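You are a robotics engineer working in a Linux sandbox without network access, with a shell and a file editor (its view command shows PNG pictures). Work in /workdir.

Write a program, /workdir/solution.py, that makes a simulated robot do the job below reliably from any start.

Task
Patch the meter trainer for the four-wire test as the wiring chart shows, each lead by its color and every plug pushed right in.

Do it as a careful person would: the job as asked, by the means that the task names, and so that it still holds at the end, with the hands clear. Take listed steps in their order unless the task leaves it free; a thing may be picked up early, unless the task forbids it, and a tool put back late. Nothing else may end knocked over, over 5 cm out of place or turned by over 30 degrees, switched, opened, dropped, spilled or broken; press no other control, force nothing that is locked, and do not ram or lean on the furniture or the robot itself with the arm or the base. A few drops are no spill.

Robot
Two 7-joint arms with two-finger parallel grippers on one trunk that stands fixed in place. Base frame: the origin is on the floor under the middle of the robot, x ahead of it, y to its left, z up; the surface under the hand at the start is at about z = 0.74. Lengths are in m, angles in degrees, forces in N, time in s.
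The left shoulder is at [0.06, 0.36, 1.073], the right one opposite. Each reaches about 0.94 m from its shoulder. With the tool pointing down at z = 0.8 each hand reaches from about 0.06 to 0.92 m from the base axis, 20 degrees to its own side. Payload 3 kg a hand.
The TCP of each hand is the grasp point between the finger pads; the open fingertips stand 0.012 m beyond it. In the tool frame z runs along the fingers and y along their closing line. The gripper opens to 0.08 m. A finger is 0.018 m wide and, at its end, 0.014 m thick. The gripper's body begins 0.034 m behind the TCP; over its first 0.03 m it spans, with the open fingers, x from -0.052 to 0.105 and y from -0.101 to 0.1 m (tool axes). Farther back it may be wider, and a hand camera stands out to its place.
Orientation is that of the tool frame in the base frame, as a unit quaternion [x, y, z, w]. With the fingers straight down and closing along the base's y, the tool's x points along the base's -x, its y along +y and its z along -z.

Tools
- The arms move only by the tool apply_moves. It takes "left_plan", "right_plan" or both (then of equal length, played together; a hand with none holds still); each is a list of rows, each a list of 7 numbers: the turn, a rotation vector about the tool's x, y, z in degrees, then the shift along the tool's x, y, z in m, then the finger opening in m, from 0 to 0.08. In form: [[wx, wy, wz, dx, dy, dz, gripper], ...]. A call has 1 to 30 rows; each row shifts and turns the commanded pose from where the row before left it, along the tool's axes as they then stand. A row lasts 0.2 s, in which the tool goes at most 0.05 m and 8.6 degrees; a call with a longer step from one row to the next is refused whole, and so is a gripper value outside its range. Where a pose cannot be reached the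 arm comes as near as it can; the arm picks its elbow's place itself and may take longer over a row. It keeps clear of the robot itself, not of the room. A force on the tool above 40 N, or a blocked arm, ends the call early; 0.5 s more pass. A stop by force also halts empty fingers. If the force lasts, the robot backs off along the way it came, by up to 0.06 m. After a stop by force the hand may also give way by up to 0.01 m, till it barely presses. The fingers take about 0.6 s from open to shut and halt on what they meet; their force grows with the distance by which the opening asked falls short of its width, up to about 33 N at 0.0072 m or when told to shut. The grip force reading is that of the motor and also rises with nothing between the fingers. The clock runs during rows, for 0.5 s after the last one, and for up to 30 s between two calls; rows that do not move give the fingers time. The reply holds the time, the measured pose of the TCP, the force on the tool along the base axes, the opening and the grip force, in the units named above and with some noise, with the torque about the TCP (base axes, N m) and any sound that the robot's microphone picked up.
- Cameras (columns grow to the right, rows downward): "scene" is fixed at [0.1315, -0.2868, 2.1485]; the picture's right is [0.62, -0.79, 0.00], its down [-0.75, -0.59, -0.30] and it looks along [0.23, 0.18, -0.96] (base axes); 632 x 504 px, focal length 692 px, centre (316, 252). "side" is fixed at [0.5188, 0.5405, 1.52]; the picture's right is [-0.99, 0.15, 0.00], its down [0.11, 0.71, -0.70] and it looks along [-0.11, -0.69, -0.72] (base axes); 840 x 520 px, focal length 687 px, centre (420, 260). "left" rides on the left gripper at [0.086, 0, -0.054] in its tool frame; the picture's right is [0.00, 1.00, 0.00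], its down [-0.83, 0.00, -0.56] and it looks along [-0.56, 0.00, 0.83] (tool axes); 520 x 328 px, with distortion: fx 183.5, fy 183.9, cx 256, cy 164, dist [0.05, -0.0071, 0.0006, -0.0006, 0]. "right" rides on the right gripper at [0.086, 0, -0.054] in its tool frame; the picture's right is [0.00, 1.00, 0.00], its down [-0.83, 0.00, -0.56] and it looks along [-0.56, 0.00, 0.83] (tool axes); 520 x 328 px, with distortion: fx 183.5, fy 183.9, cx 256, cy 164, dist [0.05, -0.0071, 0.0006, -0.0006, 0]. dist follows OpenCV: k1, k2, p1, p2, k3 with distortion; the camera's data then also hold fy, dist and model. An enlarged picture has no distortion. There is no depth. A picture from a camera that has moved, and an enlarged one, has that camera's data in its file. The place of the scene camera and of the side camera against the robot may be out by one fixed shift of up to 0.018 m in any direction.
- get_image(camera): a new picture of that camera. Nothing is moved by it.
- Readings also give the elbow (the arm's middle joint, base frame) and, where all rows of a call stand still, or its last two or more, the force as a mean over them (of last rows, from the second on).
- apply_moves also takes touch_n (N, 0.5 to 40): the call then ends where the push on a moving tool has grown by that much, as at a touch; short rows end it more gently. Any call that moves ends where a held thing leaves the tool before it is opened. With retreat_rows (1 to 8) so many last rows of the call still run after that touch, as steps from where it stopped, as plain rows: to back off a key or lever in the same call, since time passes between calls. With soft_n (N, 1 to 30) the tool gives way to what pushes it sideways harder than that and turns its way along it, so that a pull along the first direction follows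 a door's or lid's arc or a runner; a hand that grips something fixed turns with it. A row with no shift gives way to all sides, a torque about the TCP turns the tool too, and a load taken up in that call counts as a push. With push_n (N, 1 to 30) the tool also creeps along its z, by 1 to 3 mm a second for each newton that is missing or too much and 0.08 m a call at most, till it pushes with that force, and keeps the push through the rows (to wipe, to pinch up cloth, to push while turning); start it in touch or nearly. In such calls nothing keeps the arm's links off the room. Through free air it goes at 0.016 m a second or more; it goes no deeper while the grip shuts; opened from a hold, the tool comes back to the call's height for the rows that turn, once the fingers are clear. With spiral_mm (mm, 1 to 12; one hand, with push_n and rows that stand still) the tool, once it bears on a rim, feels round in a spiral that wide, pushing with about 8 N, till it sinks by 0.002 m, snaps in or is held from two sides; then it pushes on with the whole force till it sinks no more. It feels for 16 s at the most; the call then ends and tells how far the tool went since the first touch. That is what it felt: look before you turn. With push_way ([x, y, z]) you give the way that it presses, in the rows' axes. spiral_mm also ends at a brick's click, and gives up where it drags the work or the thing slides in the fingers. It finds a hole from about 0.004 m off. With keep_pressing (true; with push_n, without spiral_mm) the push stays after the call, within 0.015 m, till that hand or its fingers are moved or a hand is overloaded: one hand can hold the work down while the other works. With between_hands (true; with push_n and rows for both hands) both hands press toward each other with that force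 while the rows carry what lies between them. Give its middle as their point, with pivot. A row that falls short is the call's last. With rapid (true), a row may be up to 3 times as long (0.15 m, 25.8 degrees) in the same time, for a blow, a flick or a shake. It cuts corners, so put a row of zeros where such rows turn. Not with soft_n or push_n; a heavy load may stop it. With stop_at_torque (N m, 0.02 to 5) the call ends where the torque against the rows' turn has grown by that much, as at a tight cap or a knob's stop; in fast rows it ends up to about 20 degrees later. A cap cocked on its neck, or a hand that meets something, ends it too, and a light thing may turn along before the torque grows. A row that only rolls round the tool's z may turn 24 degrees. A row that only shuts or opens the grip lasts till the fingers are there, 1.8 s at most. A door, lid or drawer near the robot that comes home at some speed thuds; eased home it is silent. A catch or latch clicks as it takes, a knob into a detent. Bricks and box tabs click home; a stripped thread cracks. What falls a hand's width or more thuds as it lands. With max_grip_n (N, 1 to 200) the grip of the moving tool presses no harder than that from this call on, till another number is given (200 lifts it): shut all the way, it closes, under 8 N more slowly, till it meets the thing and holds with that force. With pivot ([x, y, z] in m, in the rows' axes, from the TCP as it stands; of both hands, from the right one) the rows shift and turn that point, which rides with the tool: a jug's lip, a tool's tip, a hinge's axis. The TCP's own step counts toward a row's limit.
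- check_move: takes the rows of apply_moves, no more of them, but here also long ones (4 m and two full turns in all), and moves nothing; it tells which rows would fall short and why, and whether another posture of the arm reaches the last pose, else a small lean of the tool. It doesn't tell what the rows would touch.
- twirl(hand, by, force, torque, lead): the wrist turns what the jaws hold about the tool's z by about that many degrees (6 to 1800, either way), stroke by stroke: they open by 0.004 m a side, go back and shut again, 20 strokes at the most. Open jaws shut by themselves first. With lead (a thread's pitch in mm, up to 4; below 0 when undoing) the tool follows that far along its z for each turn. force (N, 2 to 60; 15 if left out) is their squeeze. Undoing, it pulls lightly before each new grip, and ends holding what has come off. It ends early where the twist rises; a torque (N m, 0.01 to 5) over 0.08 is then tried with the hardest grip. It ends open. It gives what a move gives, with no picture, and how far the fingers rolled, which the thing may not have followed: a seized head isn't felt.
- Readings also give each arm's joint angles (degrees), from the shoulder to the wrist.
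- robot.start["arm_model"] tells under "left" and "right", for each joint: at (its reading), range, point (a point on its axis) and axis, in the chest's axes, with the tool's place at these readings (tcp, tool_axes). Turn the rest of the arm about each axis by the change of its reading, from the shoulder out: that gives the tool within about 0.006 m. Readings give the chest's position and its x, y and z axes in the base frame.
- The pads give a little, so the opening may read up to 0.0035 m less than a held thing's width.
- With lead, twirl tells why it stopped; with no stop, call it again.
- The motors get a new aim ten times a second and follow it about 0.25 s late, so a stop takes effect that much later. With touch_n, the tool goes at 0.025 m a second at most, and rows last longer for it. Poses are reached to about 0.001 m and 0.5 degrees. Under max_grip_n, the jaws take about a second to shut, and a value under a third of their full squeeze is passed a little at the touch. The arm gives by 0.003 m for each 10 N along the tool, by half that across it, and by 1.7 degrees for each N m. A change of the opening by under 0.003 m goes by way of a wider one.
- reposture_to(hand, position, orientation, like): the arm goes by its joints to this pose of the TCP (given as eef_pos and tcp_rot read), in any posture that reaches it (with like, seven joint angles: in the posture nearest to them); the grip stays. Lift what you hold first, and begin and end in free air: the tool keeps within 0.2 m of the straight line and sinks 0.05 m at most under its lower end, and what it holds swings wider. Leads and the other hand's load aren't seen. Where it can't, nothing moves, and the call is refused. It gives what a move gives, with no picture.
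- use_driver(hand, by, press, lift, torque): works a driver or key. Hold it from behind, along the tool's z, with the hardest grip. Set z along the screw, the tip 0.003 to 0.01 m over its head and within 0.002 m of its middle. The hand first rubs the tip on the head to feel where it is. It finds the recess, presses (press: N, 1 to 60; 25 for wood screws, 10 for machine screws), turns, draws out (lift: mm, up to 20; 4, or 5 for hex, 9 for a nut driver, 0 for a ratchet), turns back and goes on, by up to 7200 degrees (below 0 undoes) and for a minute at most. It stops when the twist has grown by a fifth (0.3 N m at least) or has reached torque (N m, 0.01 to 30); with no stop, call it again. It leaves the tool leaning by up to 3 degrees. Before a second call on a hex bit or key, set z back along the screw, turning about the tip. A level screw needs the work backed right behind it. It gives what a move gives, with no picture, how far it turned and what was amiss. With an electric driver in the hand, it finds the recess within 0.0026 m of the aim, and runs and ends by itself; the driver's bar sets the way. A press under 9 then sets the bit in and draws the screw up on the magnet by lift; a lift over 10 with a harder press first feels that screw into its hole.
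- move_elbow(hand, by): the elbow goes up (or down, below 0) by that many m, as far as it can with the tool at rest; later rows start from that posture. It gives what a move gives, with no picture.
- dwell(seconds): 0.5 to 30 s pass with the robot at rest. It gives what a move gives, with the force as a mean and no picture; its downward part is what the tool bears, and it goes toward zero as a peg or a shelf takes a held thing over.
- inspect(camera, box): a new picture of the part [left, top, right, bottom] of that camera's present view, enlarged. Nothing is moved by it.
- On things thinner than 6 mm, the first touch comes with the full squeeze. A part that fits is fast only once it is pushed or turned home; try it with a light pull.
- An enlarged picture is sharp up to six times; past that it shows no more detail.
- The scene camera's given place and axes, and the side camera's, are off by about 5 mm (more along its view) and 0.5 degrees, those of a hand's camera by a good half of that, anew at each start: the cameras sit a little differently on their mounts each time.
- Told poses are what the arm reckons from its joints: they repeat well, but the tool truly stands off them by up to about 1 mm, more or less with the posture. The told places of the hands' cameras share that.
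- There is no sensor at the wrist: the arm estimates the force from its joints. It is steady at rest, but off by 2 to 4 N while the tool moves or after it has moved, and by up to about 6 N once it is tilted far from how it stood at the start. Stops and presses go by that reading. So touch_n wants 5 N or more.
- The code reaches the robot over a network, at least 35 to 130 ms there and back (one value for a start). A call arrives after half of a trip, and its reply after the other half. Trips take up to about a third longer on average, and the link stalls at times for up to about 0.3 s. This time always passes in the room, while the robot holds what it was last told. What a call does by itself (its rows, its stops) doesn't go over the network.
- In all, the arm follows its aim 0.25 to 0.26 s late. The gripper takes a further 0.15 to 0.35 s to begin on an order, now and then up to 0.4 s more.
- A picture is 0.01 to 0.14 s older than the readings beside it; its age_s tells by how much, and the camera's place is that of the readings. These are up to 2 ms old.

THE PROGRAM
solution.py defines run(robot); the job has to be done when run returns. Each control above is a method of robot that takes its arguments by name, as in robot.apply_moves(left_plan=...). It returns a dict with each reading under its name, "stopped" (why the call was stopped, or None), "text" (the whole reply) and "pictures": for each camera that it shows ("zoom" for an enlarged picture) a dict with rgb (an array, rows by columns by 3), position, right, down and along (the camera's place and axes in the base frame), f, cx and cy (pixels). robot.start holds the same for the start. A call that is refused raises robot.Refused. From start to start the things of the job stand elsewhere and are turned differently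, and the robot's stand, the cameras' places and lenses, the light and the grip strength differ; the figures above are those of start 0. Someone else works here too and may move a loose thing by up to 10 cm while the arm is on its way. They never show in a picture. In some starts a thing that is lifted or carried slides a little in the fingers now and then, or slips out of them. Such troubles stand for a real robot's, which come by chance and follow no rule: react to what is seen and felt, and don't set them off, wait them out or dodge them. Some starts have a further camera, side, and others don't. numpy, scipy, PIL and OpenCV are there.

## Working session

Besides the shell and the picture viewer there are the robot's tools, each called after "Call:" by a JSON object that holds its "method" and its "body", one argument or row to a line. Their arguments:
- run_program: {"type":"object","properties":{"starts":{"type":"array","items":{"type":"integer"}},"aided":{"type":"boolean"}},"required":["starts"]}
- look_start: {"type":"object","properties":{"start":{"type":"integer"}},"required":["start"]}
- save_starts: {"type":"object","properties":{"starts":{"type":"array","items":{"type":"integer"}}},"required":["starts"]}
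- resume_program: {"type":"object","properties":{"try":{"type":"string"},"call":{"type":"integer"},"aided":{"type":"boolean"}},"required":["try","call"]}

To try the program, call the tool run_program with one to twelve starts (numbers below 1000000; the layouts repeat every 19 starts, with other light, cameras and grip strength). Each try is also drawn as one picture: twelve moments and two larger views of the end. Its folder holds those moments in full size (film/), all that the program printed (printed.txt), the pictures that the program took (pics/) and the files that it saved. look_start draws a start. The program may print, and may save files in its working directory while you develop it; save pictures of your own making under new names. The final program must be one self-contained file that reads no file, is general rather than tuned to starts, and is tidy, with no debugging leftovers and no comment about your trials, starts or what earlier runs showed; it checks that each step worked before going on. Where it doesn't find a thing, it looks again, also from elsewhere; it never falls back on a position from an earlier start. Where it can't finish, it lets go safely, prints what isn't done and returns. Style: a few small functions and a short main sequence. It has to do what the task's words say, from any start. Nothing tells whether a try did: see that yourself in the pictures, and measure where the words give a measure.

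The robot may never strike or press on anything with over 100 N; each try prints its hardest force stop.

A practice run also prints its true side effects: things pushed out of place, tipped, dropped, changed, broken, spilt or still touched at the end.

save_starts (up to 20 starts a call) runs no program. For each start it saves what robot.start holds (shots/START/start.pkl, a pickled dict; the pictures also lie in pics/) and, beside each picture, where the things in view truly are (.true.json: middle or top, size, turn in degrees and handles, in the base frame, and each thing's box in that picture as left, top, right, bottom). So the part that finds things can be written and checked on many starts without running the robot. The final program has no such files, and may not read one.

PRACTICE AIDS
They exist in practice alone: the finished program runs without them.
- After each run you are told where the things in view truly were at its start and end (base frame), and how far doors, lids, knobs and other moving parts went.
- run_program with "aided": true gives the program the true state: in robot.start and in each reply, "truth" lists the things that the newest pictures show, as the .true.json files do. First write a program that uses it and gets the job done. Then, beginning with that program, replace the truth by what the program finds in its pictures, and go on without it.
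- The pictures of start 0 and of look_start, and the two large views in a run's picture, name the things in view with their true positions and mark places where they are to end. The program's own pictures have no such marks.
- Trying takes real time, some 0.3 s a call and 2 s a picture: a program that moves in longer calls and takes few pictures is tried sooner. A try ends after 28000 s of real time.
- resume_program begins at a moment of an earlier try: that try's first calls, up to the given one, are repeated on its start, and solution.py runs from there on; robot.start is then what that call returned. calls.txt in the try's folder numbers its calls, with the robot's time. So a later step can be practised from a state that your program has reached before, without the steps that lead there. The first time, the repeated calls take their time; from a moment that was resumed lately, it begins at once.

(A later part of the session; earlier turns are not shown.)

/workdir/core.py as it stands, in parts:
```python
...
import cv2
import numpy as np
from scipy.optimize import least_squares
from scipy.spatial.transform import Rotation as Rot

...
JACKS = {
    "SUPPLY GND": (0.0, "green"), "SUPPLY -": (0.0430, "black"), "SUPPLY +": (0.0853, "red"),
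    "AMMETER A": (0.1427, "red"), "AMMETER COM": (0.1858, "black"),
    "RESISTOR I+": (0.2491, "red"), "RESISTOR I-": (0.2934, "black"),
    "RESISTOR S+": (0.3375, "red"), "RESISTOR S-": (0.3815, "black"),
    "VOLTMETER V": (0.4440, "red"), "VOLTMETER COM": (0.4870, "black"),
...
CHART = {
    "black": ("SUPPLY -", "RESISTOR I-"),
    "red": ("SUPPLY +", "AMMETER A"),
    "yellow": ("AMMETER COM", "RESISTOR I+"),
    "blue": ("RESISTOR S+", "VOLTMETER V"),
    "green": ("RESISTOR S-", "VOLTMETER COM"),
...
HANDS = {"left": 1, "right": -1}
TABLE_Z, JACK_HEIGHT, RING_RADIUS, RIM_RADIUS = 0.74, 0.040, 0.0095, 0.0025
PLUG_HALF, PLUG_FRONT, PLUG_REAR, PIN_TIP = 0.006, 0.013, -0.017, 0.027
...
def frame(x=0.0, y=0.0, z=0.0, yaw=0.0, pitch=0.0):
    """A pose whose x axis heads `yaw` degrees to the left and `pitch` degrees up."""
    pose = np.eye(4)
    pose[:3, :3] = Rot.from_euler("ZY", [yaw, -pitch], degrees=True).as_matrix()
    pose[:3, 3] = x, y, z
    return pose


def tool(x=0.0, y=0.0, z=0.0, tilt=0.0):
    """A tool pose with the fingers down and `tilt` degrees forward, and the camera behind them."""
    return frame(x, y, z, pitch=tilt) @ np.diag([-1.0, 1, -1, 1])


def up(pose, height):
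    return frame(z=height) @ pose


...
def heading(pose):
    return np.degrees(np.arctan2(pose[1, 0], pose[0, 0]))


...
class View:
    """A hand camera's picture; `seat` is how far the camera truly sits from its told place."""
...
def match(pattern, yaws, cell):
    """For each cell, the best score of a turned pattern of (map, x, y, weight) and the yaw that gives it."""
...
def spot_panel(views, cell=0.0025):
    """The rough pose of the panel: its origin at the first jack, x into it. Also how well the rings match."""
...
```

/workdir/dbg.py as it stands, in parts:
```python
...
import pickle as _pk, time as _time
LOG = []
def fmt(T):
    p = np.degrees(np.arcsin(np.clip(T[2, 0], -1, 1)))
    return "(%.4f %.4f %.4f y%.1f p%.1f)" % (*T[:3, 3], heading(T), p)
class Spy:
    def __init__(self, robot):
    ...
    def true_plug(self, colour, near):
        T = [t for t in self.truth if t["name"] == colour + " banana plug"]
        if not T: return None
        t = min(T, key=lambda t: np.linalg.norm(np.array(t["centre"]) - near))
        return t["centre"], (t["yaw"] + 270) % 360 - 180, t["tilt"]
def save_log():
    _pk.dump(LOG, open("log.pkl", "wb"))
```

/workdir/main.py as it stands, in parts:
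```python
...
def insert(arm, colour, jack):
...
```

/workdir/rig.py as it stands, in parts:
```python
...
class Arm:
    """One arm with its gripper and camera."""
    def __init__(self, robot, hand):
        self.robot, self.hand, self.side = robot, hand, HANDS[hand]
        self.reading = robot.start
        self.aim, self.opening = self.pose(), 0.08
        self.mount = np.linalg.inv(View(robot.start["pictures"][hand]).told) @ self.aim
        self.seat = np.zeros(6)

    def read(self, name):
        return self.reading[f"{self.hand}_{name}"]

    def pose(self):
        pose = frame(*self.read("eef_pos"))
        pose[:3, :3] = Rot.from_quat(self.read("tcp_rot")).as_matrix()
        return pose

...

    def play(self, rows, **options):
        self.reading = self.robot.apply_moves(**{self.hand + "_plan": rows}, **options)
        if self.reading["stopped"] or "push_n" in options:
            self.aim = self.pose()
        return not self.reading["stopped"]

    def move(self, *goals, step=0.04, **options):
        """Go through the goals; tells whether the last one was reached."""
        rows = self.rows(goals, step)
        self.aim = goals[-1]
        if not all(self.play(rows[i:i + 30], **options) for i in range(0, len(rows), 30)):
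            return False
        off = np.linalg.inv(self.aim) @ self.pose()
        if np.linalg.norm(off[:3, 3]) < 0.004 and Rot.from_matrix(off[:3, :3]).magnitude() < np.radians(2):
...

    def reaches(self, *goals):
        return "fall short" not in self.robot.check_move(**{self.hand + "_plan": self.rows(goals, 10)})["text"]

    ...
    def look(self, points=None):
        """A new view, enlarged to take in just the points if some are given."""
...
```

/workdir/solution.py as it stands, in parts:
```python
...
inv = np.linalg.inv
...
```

View /workdir/tmp/m.png

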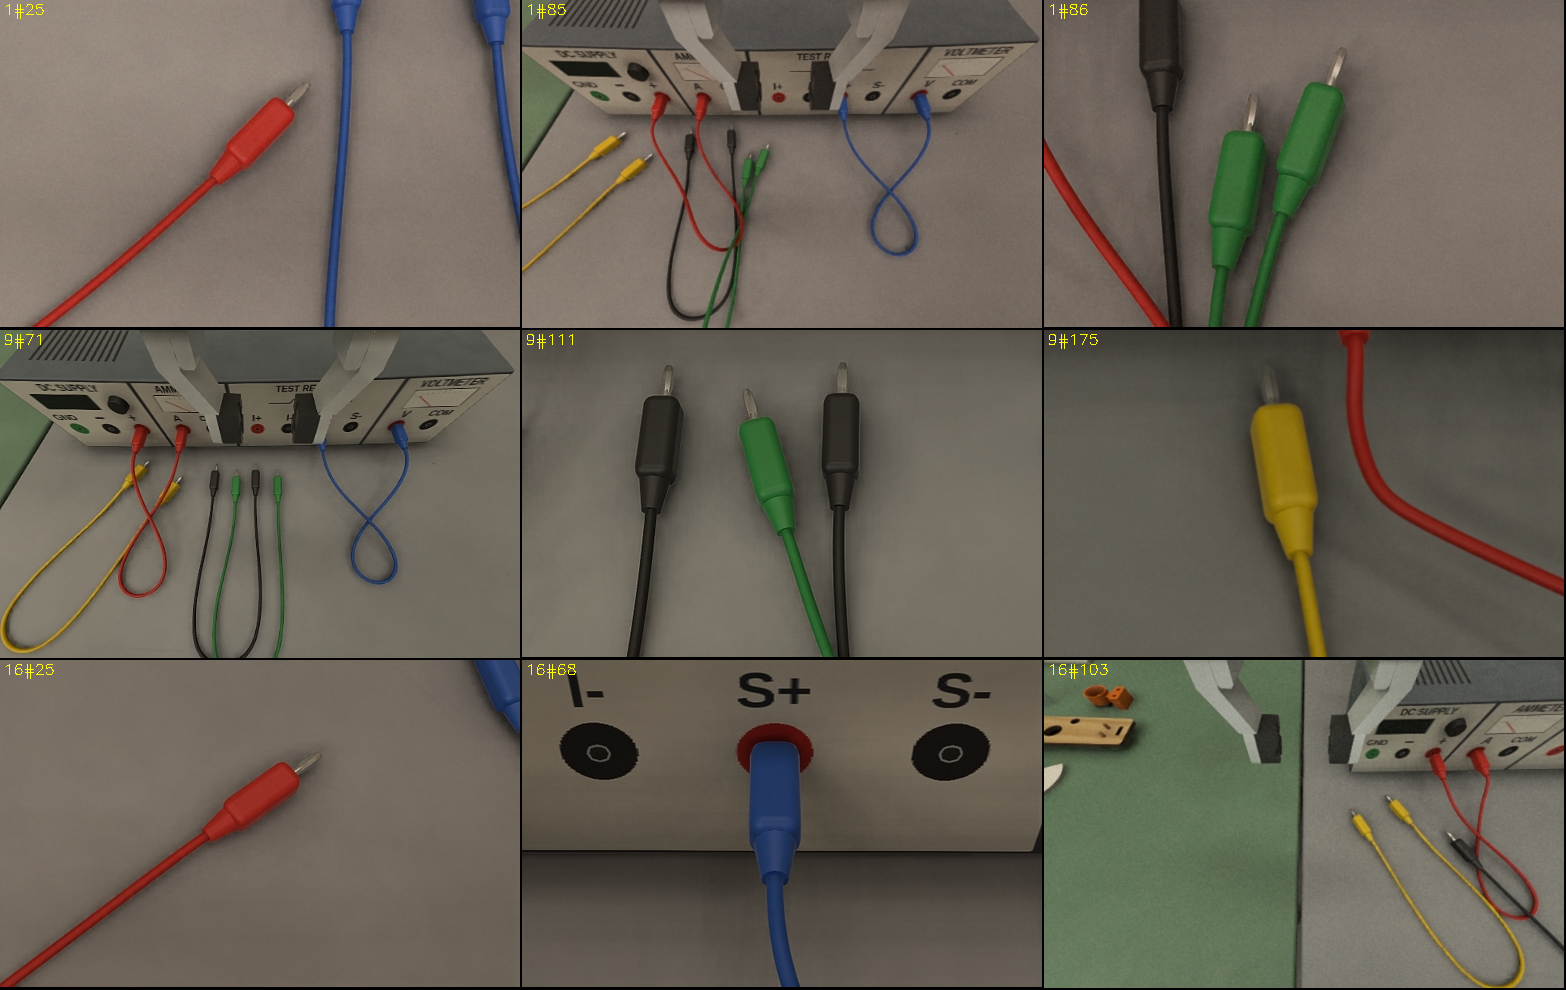

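```bash
cd /workdir; cat > tmp/lay.py <<'EOF'
import json,glob,numpy as np,pickle,sys,itertools
sys.path.insert(0,'/workdir')
from core import *
LAY={}
for n in range(19):
    T={}
    for f in glob.glob(f'/workdir/shots/{n}/pics/*.true.json'):
        for t in json.load(open(f))['things']: T[(t['name'],tuple(t['centre']))]=t
    S=pickle.load(open(f'/workdir/shots/{n}/start.pkl','rb'))
    p,sc=spot_panel([View(S['pictures'][k]) for k in S['pictures'] if k in('left','right','side')])
    x=0.565+0.05*round((p[0,3]-0.565)/0.05); y=0.122+0.05*round((p[1,3]-0.122)/0.05)
    P={c:sorted([(y-t['centre'][1],x-t['centre'][0],(t['yaw']+270)%360-180) for t in T.values() if t['name']==c+' banana plug']) for c in CHART}
    LAY[n]=(x,y,P)
    print(n,'%.3f %.3f (%.3f %.3f y%.0f %.2f)'%(x,y,p[0,3],p[1,3],heading(p),sc),' | '.join(c[:2]+' '+' '.join('%2.0f/%2.0f'%(100*a,100*b) for a,b,_ in P[c]) for c in 'yellow black green red blue'.split()))
pickle.dump(LAY,open('/workdir/tmp/lay.pkl','wb'))
def harm(c,P,plug):
    js=[JACKS[n][0] for n in CHART[c]]; ps=[p[0] for p in P[c]]; s,d,_=plug
    h=0
    if min(js+ps)-0.0<s<max(js+ps)+0.0: h+=abs(np.mean(js)-np.mean(ps))/0.15
    if min(js)-0.03<s<max(js)+0.03: h+=1
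    if min(abs(s-j) for j in js)<0.035 and d<0.10: h+=2
    return h
tot={}
for n,(x,y,P) in LAY.items():
    cost={o:sum(harm(c,P,p) for i,c in enumerate(o) for k in o[i+1:] for p in P[k]) for o in itertools.permutations(CHART)}
    b=min(cost,key=cost.get); print(n,b,round(cost[b],1),round(cost[('green','black','yellow','red','blue')],1),round(cost[('red','blue','green','black','yellow')],1))
    for o in cost: tot[o]=tot.get(o,0)+cost[o]/19
for o in sorted(tot,key=tot.get)[:6]: print(o,round(tot[o],2))
EOF
python3 tmp/lay.py
```

```text
0 0.565 0.122 (0.568 0.122 y0 0.37) ye -1/13  5/12 | bl 12/15 18/14 | gr 23/ 9 29/ 7 | re 34/13 40/11 | bl 53/ 5 58/ 2
1 0.615 0.172 (0.623 0.170 y-1 0.24) ye  1/ 6  5/ 9 | bl 12/ 5 18/ 5 | gr 22/11 28/11 | re 35/ 9 40/12 | bl 44/ 5 50/ 6
2 0.665 0.122 (0.665 0.125 y0 0.59) ye -5/13  0/10 | bl 12/ 6 18/ 6 | gr 22/10 28/10 | re 34/ 9 39/ 7 | bl 48/ 8 53/12
3 0.665 0.172 (0.670 0.172 y0 0.47) ye -2/15  4/14 | bl 11/11 17/ 9 | gr 22/10 28/ 9 | re 32/11 38/10 | bl 44/16 50/15
4 0.715 0.172 (0.720 0.175 y0 0.47) ye -0/ 5  5/ 8 | bl 12/ 5 18/ 5 | gr 21/ 5 27/ 5 | re 31/ 9 37/ 8 | bl 44/ 5 50/ 8
5 0.665 0.122 (0.665 0.125 y0 0.24) ye -4/16  2/13 | bl  9/13 15/10 | gr 21/ 5 27/ 5 | re 32/15 37/13 | bl 52/ 6 58/ 9
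6 0.315 0.072 (0.330 0.090 y12 0.22) ye -17/-18 -11/-18 | bl  1/-13  7/-15 | gr 15/-16 21/-15 | re 26/-15 32/-16 | bl 39/-18 45/-18
7 0.765 0.272 (0.763 0.270 y0 0.49) ye -6/ 8  0/ 8 | bl  9/ 7 15/ 8 | gr 25/ 7 31/ 9 | re 36/11 42/ 9 | bl 46/16 51/13
8 0.665 0.272 (0.665 0.272 y0 0.34) ye -1/12  4/15 | bl 13/13 19/13 | gr 22/ 8 28/10 | re 26/17 33/16 | bl 43/14 49/11
9 0.715 0.272 (0.713 0.267 y0 0.63) ye  7/ 5 12/ 8 | bl 19/ 6 25/ 6 | gr 22/ 7 28/ 7 | re 33/11 39/13 | bl 46/ 5 52/ 5
10 0.715 0.122 (0.715 0.125 y0 0.48) ye -2/ 6  4/ 9 | bl  9/12 15/ 9 | gr 20/12 25/ 9 | re 37/ 8 43/ 6 | bl 51/ 7 56/ 4
11 0.715 0.272 (0.718 0.275 y0 0.34) ye -2/13  4/11 | bl 13/14 20/16 | gr 17/ 8 23/ 6 | re 34/ 7 39/ 4 | bl 48/15 53/12
12 0.565 0.172 (0.563 0.167 y0 0.25) ye -6/11  0/12 | bl 11/14 16/13 | gr 23/ 6 28/ 8 | re 36/11 42/13 | bl 46/10 52/12
13 0.615 0.122 (0.615 0.117 y0 0.47) ye -6/ 6 -0/ 7 | bl  8/ 8 14/ 8 | gr 20/12 26/12 | re 31/11 37/ 9 | bl 44/ 9 50/ 8
14 0.765 0.222 (0.765 0.222 y0 0.43) ye -1/10  5/10 | bl 12/12 18/14 | gr 19/ 7 25/ 5 | re 31/16 36/14 | bl 45/ 7 51/ 6
15 0.665 0.222 (0.670 0.227 y0 0.37) ye -5/ 8  1/10 | bl 10/11 15/14 | gr 21/12 27/11 | re 31/10 37/ 9 | bl 45/17 51/18
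16 0.665 0.172 (0.665 0.177 y0 0.57) ye -2/ 9  4/ 7 | bl 10/13 16/15 | gr 16/ 7 22/ 8 | re 35/13 41/11 | bl 50/ 5 55/ 4
17 0.615 0.222 (0.625 0.217 y0 0.25) ye -1/15  5/16 | bl  8/ 5 13/ 8 | gr 22/ 9 27/13 | re 32/13 38/11 | bl 43/ 6 49/ 5
18 0.715 0.272 (0.713 0.272 y0 0.58) ye -5/ 8  1/11 | bl  7/11 12/ 9 | gr 23/ 7 29/ 8 | re 33/ 8 37/ 9 | bl 41/ 5 48/ 6
0 ('green', 'black', 'red', 'yellow', 'blue') 4.4 4.4 9.0
1 ('black', 'red', 'blue', 'green', 'yellow') 10.9 13.8 15.1
2 ('black', 'red', 'blue', 'green', 'yellow') 7.5 9.6 9.7
3 ('blue', 'green', 'black', 'red', 'yellow') 7.9 8.6 11.3
4 ('black', 'red', 'blue', 'green', 'yellow') 15.4 17.0 16.1
5 ('green', 'black', 'red', 'yellow', 'blue') 5.6 5.6 9.1
6 ('red', 'blue', 'green', 'black', 'yellow') 8.4 22.6 8.4
7 ('green', 'black', 'red', 'yellow', 'blue') 7.1 7.1 16.4
8 ('blue', 'green', 'black', 'red', 'yellow') 5.6 8.8 6.8
9 ('blue', 'green', 'black', 'yellow', 'red') 12.1 13.6 20.1
10 ('black', 'red', 'blue', 'green', 'yellow') 9.5 12.8 14.6
11 ('black', 'red', 'blue', 'green', 'yellow') 9.4 11.2 13.2
12 ('blue', 'green', 'black', 'red', 'yellow') 7.7 9.6 9.3
13 ('black', 'red', 'blue', 'green', 'yellow') 6.8 12.1 10.5
14 ('black', 'red', 'blue', 'green', 'yellow') 7.3 13.3 8.0
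15 ('red', 'blue', 'green', 'black', 'yellow') 8.1 11.9 8.1
16 ('green', 'black', 'red', 'yellow', 'blue') 10.2 10.2 15.0
17 ('blue', 'green', 'black', 'red', 'yellow') 8.4 11.2 12.2
18 ('red', 'blue', 'green', 'black', 'yellow') 8.7 15.7 8.7
('black', 'red', 'blue', 'green', 'yellow') 10.3
('green', 'black', 'yellow', 'red', 'blue') 11.54
('blue', 'green', 'black', 'yellow', 'red') 11.59
('red', 'blue', 'green', 'black', 'yellow') 11.66
('green', 'black', 'red', 'yellow', 'blue') 11.94
('green', 'black', 'red', 'blue', 'yellow') 11.94
```

```bash
cd /workdir; python3 - <<'EOF'
s=open('rig.py').read()
old=s[s.index("    def play(self"):s.index("    def reaches")]
new='''    def play(self, rows, **options):
        self.reading = self.robot.apply_moves(**{self.hand + "_plan": rows}, **options)
        self.aim = self.pose()
        return not self.reading["stopped"]

    def move(self, *goals, step=0.045, **options):
        """Go through the goals; tells whether the last one was reached."""
        rows = self.rows(goals, step)
        done = all(self.play(rows[i:i + 30], **options) for i in range(0, len(rows), 30))
        off = inv(goals[-1]) @ self.aim
        return done and np.linalg.norm(off[:3, 3]) < 0.005 and Rot.from_matrix(off[:3, :3]).magnitude() < np.radians(3)

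'''
s=s.replace(old,new).replace("np.linalg.inv(","inv(")
open('rig.py','w').write(s)
s=open('core.py').read()
s=s.replace("import numpy as np\n","import numpy as np\nfrom numpy.linalg import inv\n").replace("0.74, 0.040, 0.0095","0.74, 0.0395, 0.0095")
open('core.py','w').write(s)
s=open('dbg.py').read()
s=s.replace("LOG = []","LOG = []\n_out = open('dbg.txt', 'w') if __name__ != 'solution' and __name__ != '__main__' else None\n_print = print\ndef print(*a):\n    _print(*a, file=_out, flush=True)")
open('dbg.py','w').write(s)
EOF
cat > pr.sh <<'EOF'
#!/bin/bash
# pr.sh run [width] [from] [to]: compact print
d=/workdir/runs/$1
sed 's/stops so far: [0-9]*, the hardest at [0-9]* N//; s/stopped in row \([0-9]*\).*changed by as much.*/TOUCH\1/; s/; the commanded pose.*//; s/ apply / /; s/ p-\?0.0)/)/g' $d/dbg.txt | ( [ -n "$J" ] && cat || sed 's/ J\[[^]]*\]//' ) | awk -v a="${3:-0}" -v b="${4:-99999}" '{ if (match($0,/#[0-9]+/)) n=substr($0,RSTART+1,RLENGTH-1)+0; if (n>=a && n<=b) print }' | cut -c1-${2:-170}
EOF
cat > tmp/t_drag.py <<'EOF'

def plugs_now(robot):
    return [t for t in robot.truth if 'plug' in t['name']]
def run(robot):
    robot = Spy(robot)
    l, a = Arm(robot, 'left'), Arm(robot, 'right')
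    l.move(tool(0.45, 0.55, 1.0))
    a.opening = 0.0
    a.move(tool(0.52, -0.15, 0.93, -10)); a.look()
    P = sorted(plugs_now(robot), key=lambda t: t['centre'][1])
    P = [p for p in P if p['centre'][1] < 0.1]
    # tilt, press x, press y, dx, dy, turn, mode
    V = [(30, -0.005, 0, -0.05, 0, 0, 'push'), (0, -0.005, 0, -0.05, 0, 0, 'push'), (30, -0.005, 0.008, -0.02, 0.025, 0, 'push'), (0, -0.005, 0.008, -0.02, 0.025, 0, 'push'),
         (30, -0.005, 0, -0.04, 0, 30, 'push'), (0, -0.005, 0, -0.04, 0, -30, 'push'), (30, -0.005, 0, -0.03, 0.02, 0, 'pos'), (0, -0.005, 0, -0.03, 0.02, 0, 'pos')]
    for p, (tilt, px, py, dx, dy, turn, mode) in zip(P, V):
        c = p['name'].split()[0]
        a.move(tool(p['centre'][0] + 0.02, p['centre'][1], 0.88)); a.look()
        t0 = robot.true_plug(c, np.array(p['centre']))
        spot = frame(*t0[0][:2], 0.752) @ frame(px, py)
        tip = tool(0.002 * (tilt > 0), 0, 0.0151 if tilt else 0.012, tilt)
        a.move(up(spot @ tip, 0.06), up(spot @ tip, 0.006))
        a.move(up(spot @ tip, -0.003), step=0.003, touch_n=5)
        z = a.aim[2, 3]
        goal = spot @ frame(dx, dy, 0, turn) @ tip; goal[2, 3] = z
        if mode == 'push':
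            a.move(goal, step=0.008, push_n=5, push_way=(a.aim[2, :3] * -1).tolist())
        else:
            a.move(up(a.aim, -0.001), up(goal, -0.001), step=0.008)
        a.move(up(a.aim, 0.03), tool(p['centre'][0] + 0.02, p['centre'][1], 0.88)); a.look()
        t1 = robot.true_plug(c, np.array(t0[0]) + [dx, dy, 0])
        print('RESULT', c, (tilt, px, py, dx, dy, turn, mode), np.round(np.subtract(t1[0], t0[0]), 3), t0[1:], t1[1:])
    save_log()
EOF
cat core.py rig.py dbg.py tmp/t_drag.py > solution.py
```

```text
(no output)
```

Call:
{"method": "run_program", "body": {
  "starts": [3,13],
  "aided": true
}}

```text
start 3: the program ran to its end; ended at 78 s after 59 calls; force stops 0; side effects: none; picture: runs/014_start3/film.png
truly, at the start (base frame, m): black patch lead middle [0.447, -0.005, 0.742]; black banana plug middle [0.558, 0.058, 0.746], turned -73.0 degrees; black banana plug middle [0.575, 0.0, 0.746], turned -74.0 degrees; red patch lead middle [0.435, -0.192, 0.742]; red banana plug middle [0.555, -0.149, 0.746], turned -84.0 degrees; red banana plug middle [0.561, -0.209, 0.746], turned -84.0 degrees; yellow patch lead middle [0.396, 0.157, 0.742]; yellow banana plug middle [0.518, 0.195, 0.746], turned -86.0 degrees; yellow banana plug middle [0.522, 0.135, 0.746], turned -86.0 degrees; blue patch lead middle [0.386, -0.307, 0.742]; blue banana plug middle [0.506, -0.264, 0.746], turned -84.0 degrees; blue banana plug middle [0.513, -0.323, 0.746], turned -84.0 degrees; green patch lead middle [0.448, -0.092, 0.742]; green banana plug middle [0.569, -0.052, 0.746], turned -84.0 degrees; green banana plug middle [0.573, -0.111, 0.746], turned -87.0 degrees; wiring chart middle [0.943, -0.165, 0.921], turned -86.0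 degrees
truly, at the end (base frame, m): black patch lead middle [0.442, -0.001, 0.743]; black banana plug middle [0.552, 0.067, 0.746], turned -73.0 degrees; black banana plug middle [0.567, 0.008, 0.746], turned -71.0 degrees; red patch lead middle [0.431, -0.19, 0.742]; red banana plug middle [0.551, -0.145, 0.746], turned -85.0 degrees; red banana plug middle [0.557, -0.205, 0.746], turned -82.0 degrees; yellow patch lead middle [0.396, 0.157, 0.742]; yellow banana plug middle [0.518, 0.195, 0.746], turned -86.0 degrees; yellow banana plug middle [0.522, 0.135, 0.746], turned -86.0 degrees; blue patch lead middle [0.38, -0.308, 0.742]; blue banana plug middle [0.501, -0.264, 0.746], turned -83.0 degrees; blue banana plug middle [0.506, -0.325, 0.746], turned -83.0 degrees; green patch lead middle [0.431, -0.093, 0.742]; green banana plug middle [0.544, -0.058, 0.746], turned -95.0 degrees; green banana plug middle [0.563, -0.11, 0.746], turned -84.0 degrees; feeder deck middle [0.73, 0.645, 0.759], turned -90.0 degrees

start 13: the program ran to its end; ended at 74 s after 59 calls; force stops 1, the hardest at 40 N; side effects: none; picture: runs/014_start13/film.png
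truly, at the start (base frame, m): black patch lead middle [0.413, 0.003, 0.742]; black banana plug middle [0.534, 0.042, 0.746], turned -86.0 degrees; black banana plug middle [0.538, -0.018, 0.746], turned -86.0 degrees; red patch lead middle [0.394, -0.246, 0.742]; red banana plug middle [0.508, -0.189, 0.746], turned -77.0 degrees; red banana plug middle [0.522, -0.247, 0.746], turned -77.0 degrees; yellow patch lead middle [0.431, 0.186, 0.742]; yellow banana plug middle [0.559, 0.182, 0.746], turned -106.0 degrees; yellow banana plug middle [0.542, 0.124, 0.746], turned -106.0 degrees; blue patch lead middle [0.407, -0.355, 0.742]; blue banana plug middle [0.528, -0.316, 0.746], turned -86.0 degrees; blue banana plug middle [0.533, -0.376, 0.746], turned -86.0 degrees; green patch lead middle [0.371, -0.106, 0.742]; green banana plug middle [0.495, -0.077, 0.746], turned -90.0 degrees; green banana plug middle [0.495, -0.137, 0.746], turned -90.0 degrees; wiring chart middle [0.912, -0.104, 0.921], turned -95.0 degrees
truly, at the end (base frame, m): black patch lead middle [0.407, 0.003, 0.742]; black banana plug middle [0.53, 0.047, 0.746], turned -83.0 degrees; black banana plug middle [0.529, -0.011, 0.746], turned -81.0 degrees; red patch lead middle [0.392, -0.245, 0.742]; red banana plug middle [0.504, -0.183, 0.746], turned -76.0 degrees; red banana plug middle [0.518, -0.244, 0.746], turned -76.0 degrees; yellow patch lead middle [0.431, 0.186, 0.742]; yellow banana plug middle [0.559, 0.182, 0.746], turned -106.0 degrees; yellow banana plug middle [0.542, 0.124, 0.746], turned -106.0 degrees; blue patch lead middle [0.402, -0.356, 0.742]; blue banana plug middle [0.525, -0.317, 0.746], turned -86.0 degrees; blue banana plug middle [0.525, -0.376, 0.746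], turned -84.0 degrees; green patch lead middle [0.341, -0.106, 0.742]; green banana plug middle [0.466, -0.085, 0.746], turned -97.0 degrees; green banana plug middle [0.462, -0.134, 0.746], turned -80.0 degrees; feeder deck middle [0.68, 0.595, 0.759], turned -90.0 degrees
```

```bash
cd /workdir; ls; cat core.py; cat build.sh
```

```text
build.sh
core.py
dbg.py
lib0.py
main.py
mont.py
pics
pr.sh
rig.py
runs
shots
show.py
solution.py
start0
tmp
vis.py
"""Patch the meter trainer for the four-wire test, plug by plug, guided by the hand cameras."""
import itertools

import cv2
import numpy as np
from numpy.linalg import inv
from scipy.optimize import least_squares
from scipy.spatial.transform import Rotation as Rot

# The panel's jacks from left to right: distance from the first one, and the ring's colour.
JACKS = {
    "SUPPLY GND": (0.0, "green"), "SUPPLY -": (0.0430, "black"), "SUPPLY +": (0.0853, "red"),
    "AMMETER A": (0.1427, "red"), "AMMETER COM": (0.1858, "black"),
    "RESISTOR I+": (0.2491, "red"), "RESISTOR I-": (0.2934, "black"),
    "RESISTOR S+": (0.3375, "red"), "RESISTOR S-": (0.3815, "black"),
    "VOLTMETER V": (0.4440, "red"), "VOLTMETER COM": (0.4870, "black"),
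}
CHART = {
    "black": ("SUPPLY -", "RESISTOR I-"),
    "red": ("SUPPLY +", "AMMETER A"),
    "yellow": ("AMMETER COM", "RESISTOR I+"),
    "blue": ("RESISTOR S+", "VOLTMETER V"),
    "green": ("RESISTOR S-", "VOLTMETER COM"),
}
HANDS = {"left": 1, "right": -1}
TABLE_Z, JACK_HEIGHT, RING_RADIUS, RIM_RADIUS = 0.74, 0.0395, 0.0095, 0.0025
PLUG_HALF, PLUG_FRONT, PLUG_REAR, PIN_TIP = 0.006, 0.013, -0.017, 0.027
TILT = 30
SEAT_SPREAD = np.array([0.003, 0.003, 0.005, 1e-4, 1e-4, 0.005])


# ---------------------------------------------------------------- geometry

def frame(x=0.0, y=0.0, z=0.0, yaw=0.0, pitch=0.0):
    """A pose whose x axis heads `yaw` degrees to the left and `pitch` degrees up."""
    pose = np.eye(4)
    pose[:3, :3] = Rot.from_euler("ZY", [yaw, -pitch], degrees=True).as_matrix()
    pose[:3, 3] = x, y, z
    return pose


def tool(x=0.0, y=0.0, z=0.0, tilt=0.0):
    """A tool pose with the fingers down and `tilt` degrees forward, and the camera behind them."""
    return frame(x, y, z, pitch=tilt) @ np.diag([-1.0, 1, -1, 1])


def up(pose, height):
    return frame(z=height) @ pose


def place(pose, points):
    return np.asarray(points) @ pose[:3, :3].T + pose[:3, 3]


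def heading(pose):
    return np.degrees(np.arctan2(pose[1, 0], pose[0, 0]))


def box(xs, ys, zs):
    return np.array(list(itertools.product(xs, ys, zs)))


def ring(radius, count=32):
    a = np.linspace(0, 2 * np.pi, count, endpoint=False)
    return radius * np.stack([0 * a, np.cos(a), np.sin(a)], 1)


def rounded_body(r=0.003):
    corners = box((PLUG_REAR + r, PLUG_FRONT - r), (r - PLUG_HALF, PLUG_HALF - r), (r - PLUG_HALF, PLUG_HALF - r))
    ways = box(*[(0, 1, 2)] * 3)[1:]
    ways = ways / np.linalg.norm(ways, axis=1, keepdims=True)
    return np.vstack([c + r * ways * np.sign(c) for c in corners])


BODY = rounded_body()
SLEEVE = np.vstack([ring(0.0046, 12) + [PLUG_REAR, 0, 0], ring(0.0028, 12) + [-0.027, 0, 0]])
PAD = np.array([(-8.4, 0, -5.7), (-8.4, 7.8, -5.7), (9, 0, -5.7), (9, 9, -5.7), (9, 0, 9), (9, 8.7, 9), (8.3, 0, 10.8),
                (8.3, 7.5, 10.8), (6.5, 0, 11.5), (6.5, 7.5, 11.5), (-8.4, 0, 9), (-5.9, 0, 11.5)]) / 1000


# ---------------------------------------------------------------- pictures

class View:
    """A hand camera's picture; `seat` is how far the camera truly sits from its told place."""

    def __init__(self, pic, seat=np.zeros(6)):
        self.pic, self.rgb = pic, pic["rgb"].astype(np.float32)
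        self.told = np.eye(4)
        self.told[:3] = np.column_stack([pic[k] for k in ("right", "down", "along", "position")])
        self.reseat(seat)

    def reseat(self, seat):
        self.at = place(self.told, seat[:3])
        self.axes = self.told[:3, :3] @ Rot.from_rotvec(seat[3:]).as_matrix()
        return self

    def pixels(self, points):
        pic, c = self.pic, (points - self.at) @ self.axes
        x, y = np.moveaxis(c[..., :2] / np.maximum(c[..., 2:], 1e-3), -1, 0)
        k1, k2, p1, p2 = pic.get("dist", np.zeros(4))[:4]
        r = np.minimum(x * x + y * y, 4.0)
        k = 1 + k1 * r + k2 * r * r
        u = x * k + 2 * p1 * x * y + p2 * (r + 2 * x * x)
        v = y * k + 2 * p2 * x * y + p1 * (r + 2 * y * y)
        return np.stack([pic["cx"] + pic["f"] * u, pic["cy"] + pic.get("fy", pic["f"]) * v], -1) - 0.5

    def tint(self, colour):
        """How much each pixel is of that colour, from 0 to 1."""
        r, g, b = np.moveaxis(self.rgb + 6, -1, 0)
        top = self.rgb.max(2) + 6
        ratio, low, high = {
            "red": lambda: (r / np.maximum(g, b), 1.45, 2.2),
            "yellow": lambda: (np.minimum(r, g) / b, 1.4, 2.4),
            "green": lambda: (g / np.maximum(r, b), 1.0, 1.6),
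            "blue": lambda: (b / np.maximum(r, g), 1.0, 1.4),
            "black": lambda: (-np.maximum(top, 2.5 * (top - self.rgb.min(2))) / np.percentile(top, 65), -0.8, -0.42),
        }[colour]()
        return np.clip((ratio - low) / (high - low), 0, 1).astype(np.float32)


def sample(image, pixels):
    """The image at a 2-d array of pixels; NaN outside of it."""
    return cv2.remap(image, np.clip(pixels, -9, 9999).astype(np.float32), None, cv2.INTER_LINEAR,
                     borderValue=(np.nan,) * 3)


def outline(pixels, count):
    """Evenly spread points on the convex outline of some pixels, and the outward normals there."""
    hull = cv2.convexHull(pixels.astype(np.float32))[:, 0].astype(float)
    side = np.roll(hull, -1, 0) - hull
    length = np.linalg.norm(side, axis=1)
    ends = np.cumsum(length)
    s = (np.arange(count) + 0.5) / count * ends[-1]
    i = np.searchsorted(ends, s)
    way = side[i] / length[i, None]
    return hull[i] + way * (s - ends[i] + length[i])[:, None], way[:, ::-1] * [1, -1]


def edges(tint, pixels, reach, count):
    """Where the tint drops near the outline of the pixels: outward normals, and distances along them."""
    on, normal = outline(pixels, count)
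    steps = np.arange(-reach - 2, reach + 2.1, 0.5)
    line = on[:, None] + steps[:, None] * normal[:, None]
    profile = sum(sample(tint, line + k * normal[:, None, ::-1] * [1, -1]) for k in (-1, 0, 1)) / 3
    drop = np.nan_to_num(profile[:, :-6] - profile[:, 6:])
    best = 1 + np.argmax((drop * (1 - 0.5 * (steps[3:-3] / (reach + 1)) ** 2))[:, 1:-1], 1)
    window = np.take_along_axis(drop, np.clip(best[:, None] + np.arange(-3, 4), 0, drop.shape[1] - 1), 1)
    weight = np.maximum(window - 0.5 * window[:, 3:4], 0) + 1e-9
    offset = steps[best + 3] + 0.5 * weight @ np.arange(-3, 4) / weight.sum(1)
    clear = window[:, 3] > 0.2
    return normal[clear], (np.sum(on * normal, 1) + offset)[clear]


def fit_outlines(parts, guess, spread, reaches, count=48):
    """Fit x so that the convex parts(x), pairs of a tint and pixels, lie on the edges of their tints.

    Returns x and the share of the outlines that lies on an edge.
    """
    x = guess = np.array(guess, float)
    spread = np.array(spread, float)

    def misses(x):
        return np.concatenate([(pixels @ normal.T).max(0) - far for (_, pixels), (normal, far) in zip(parts(x), found)])

    def residuals(x):
        miss = misses(x)
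        return np.r_[miss / (1 + (miss / max(0.8, reach / 4)) ** 2) ** 0.4, (x - guess) / spread]

    for reach in reaches:
        found = [edges(tint, pixels, reach, count) for tint, pixels in parts(x)]
        x = least_squares(residuals, x, x_scale=spread, max_nfev=20).x
    return x, np.sum(np.abs(misses(x)) < 1.3) / (count * len(found))


def plan_view(views, colour, grid):
    """The tint at each point of a grid, as a mean over the views that show it."""
    seen = np.array([sample(view.tint(colour), view.pixels(grid)) for view in views])
    return np.nansum(seen, 0) / np.maximum(np.isfinite(seen).sum(0), 1)


def grid_of(pose, xs, ys, cell):
    x, y = np.meshgrid(np.arange(*xs, cell), np.arange(*ys, cell), indexing="ij")
    return place(pose, np.stack([x, y, 0 * x], -1))


def match(pattern, yaws, cell):
    """For each cell, the best score of a turned pattern of (map, x, y, weight) and the yaw that gives it."""
    best, best_yaw = -np.inf, 0
    for yaw in yaws:
        shifts = np.rint(place(frame(yaw=yaw), [(x, y, 0) for _, x, y, _ in pattern])[:, :2] / cell).astype(int)
        score = sum(weight * np.roll(plan, -shift, (0, 1)) for (plan, _, _, weight), shift in zip(pattern, shifts))
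        best, best_yaw = np.maximum(best, score), np.where(score > best, yaw, best_yaw)
    return best, best_yaw


def seat_camera(pic, mount, opening):
    """How far the camera sits from its told place, from where it shows the two finger pads."""
    view = View(pic)
    dark = view.tint("black")
    pads = [place(view.told @ mount, (PAD + [0, opening / 2, 0]) * [1, side, 1]) for side in (1, -1)]

    def parts(seat):
        return [(dark, view.reseat(seat).pixels(pad)) for pad in pads]

    guesses = [(0, y, z, 0, 0, 0) for y in (-0.003, 0.003) for z in (-0.004, 0.004)]
    return max((fit_outlines(parts, g, SEAT_SPREAD, (20, 10, 5, 3)) for g in guesses), key=lambda fit: fit[1])


def spot_panel(views, cell=0.0025):
    """The rough pose of the panel: its origin at the first jack, x into it. Also how well the rings match."""
    grid = grid_of(frame(z=TABLE_Z + JACK_HEIGHT), (0.3, 1.1), (-0.9, 0.9), cell)
    plans = {c: cv2.blur(plan_view(views, c, grid), (3, 3)) for c in ("red", "black", "green")}
    pattern = [(plans[c], 0, -s + dy, w / len(JACKS)) for s, c in JACKS.values()
               for dy, w in ((0, 1), (0.02, -0.5), (-0.02, -0.5))]
    score, yaws = match(pattern, np.arange(-40, 40.1, 1), cell)
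    best = np.unravel_index(score.argmax(), score.shape)
    return frame(*grid[best], yaws[best]), score[best]


def fit_panel(views, panel, spread, reaches):
    """The pose of the panel, fitted to the rings that the views show."""
    rings = []
    for view in views:
        tints = {c: view.tint(c) for c in ("red", "black", "green")}
        for s, colour in JACKS.values():
            points = ring(RING_RADIUS) - [0, s, 0]
            if np.isfinite(sample(tints[colour], view.pixels(place(panel, points))[None])).mean() > 0.4:
                rings.append((view, tints[colour], points))
    if not rings:
        return panel, 0.0
    middle = np.mean([points.mean(0) for _, _, points in rings], 0)

    def pose(x):
        return panel @ frame(*middle) @ frame(*x) @ frame(*-middle)

    def parts(x):
        moved = pose(x)
        return [(tint, view.pixels(place(moved, points))) for view, tint, points in rings]

    x, share = fit_outlines(parts, np.zeros(4), spread, reaches, 24)
    return pose(x), share


def spot_jack(view, jack, cell=0.0002):
    """The pose of an empty jack, from its bright metal rim near where it is expected; None if that isn't seen."""
    grid = grid_of(jack @ frame(pitch=90), (-0.009, 0.009), (-0.009, 0.009), cell)
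    patch = np.nan_to_num(sample(view.rgb.min(2), view.pixels(grid)))
    radius = cell * np.hypot(*np.mgrid[-18:19, -18:19])
    rim = np.exp(-((radius - RIM_RADIUS) / 0.0004) ** 2).astype(np.float32)
    score = cv2.matchTemplate(patch, rim, cv2.TM_CCOEFF_NORMED)
    best = np.unravel_index(score.argmax(), score.shape)
    return frame(*grid[best[0] + 18, best[1] + 18], heading(jack)), score[best]


def spot_plugs(view, colour, patch, size, cell=0.0015):
    """Rough poses of what looks like a loose plug of that colour on the table around `patch`, the best first."""
    grid = grid_of(patch @ frame(z=0.002), *size, cell)
    plan = plan_view([view], colour, grid)
    body = [(x, y, 1 / 18) for x in np.linspace(-0.015, 0.012, 6) for y in (-0.0036, 0, 0.0036)]
    flanks = [(x, y, -1 / 12) for x in np.linspace(-0.014, 0.010, 6) for y in (-0.011, 0.011)]
    ends = [(-0.023, 0, 0.12), (-0.033, 0, 0.06), (0.018, 0, -0.2), (0.024, 0, -0.1)]
    ends += [(x, y, -0.075) for x in (-0.023, -0.03) for y in (-0.007, 0.007)]
    score, yaws = match([(plan, *p) for p in body + flanks + ends], range(-180, 180, 10), cell)
    found = []
    while score.max() > 0.55 and len(found) < 4:
        best = np.unravel_index(score.argmax(), score.shape)
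        found.append((score[best], frame(*grid[best] - [0, 0, 0.002], heading(patch) + yaws[best])))
        for along in np.arange(-0.03, 0.021, 0.005):
            score[np.linalg.norm(grid - place(found[-1][1], (along, 0, 0)), axis=2) < 0.009] = 0
    return found


def fit_plug(view, colour, plug, spread, reaches, shapes=(BODY, SLEEVE)):
    """The pose of a plug, fitted to its outline; spread is for x, y, z, yaw and pitch."""
    tint = view.tint(colour)

    def parts(x):
        return [(tint, view.pixels(place(plug @ frame(*x), shape))) for shape in shapes]

    x, share = fit_outlines(parts, np.zeros(5), spread, reaches)
    return plug @ frame(*x), share
#!/bin/bash
cd /workdir; cat core.py rig.py dbg.py main.py > solution.py; python3 -c "import solution"
```

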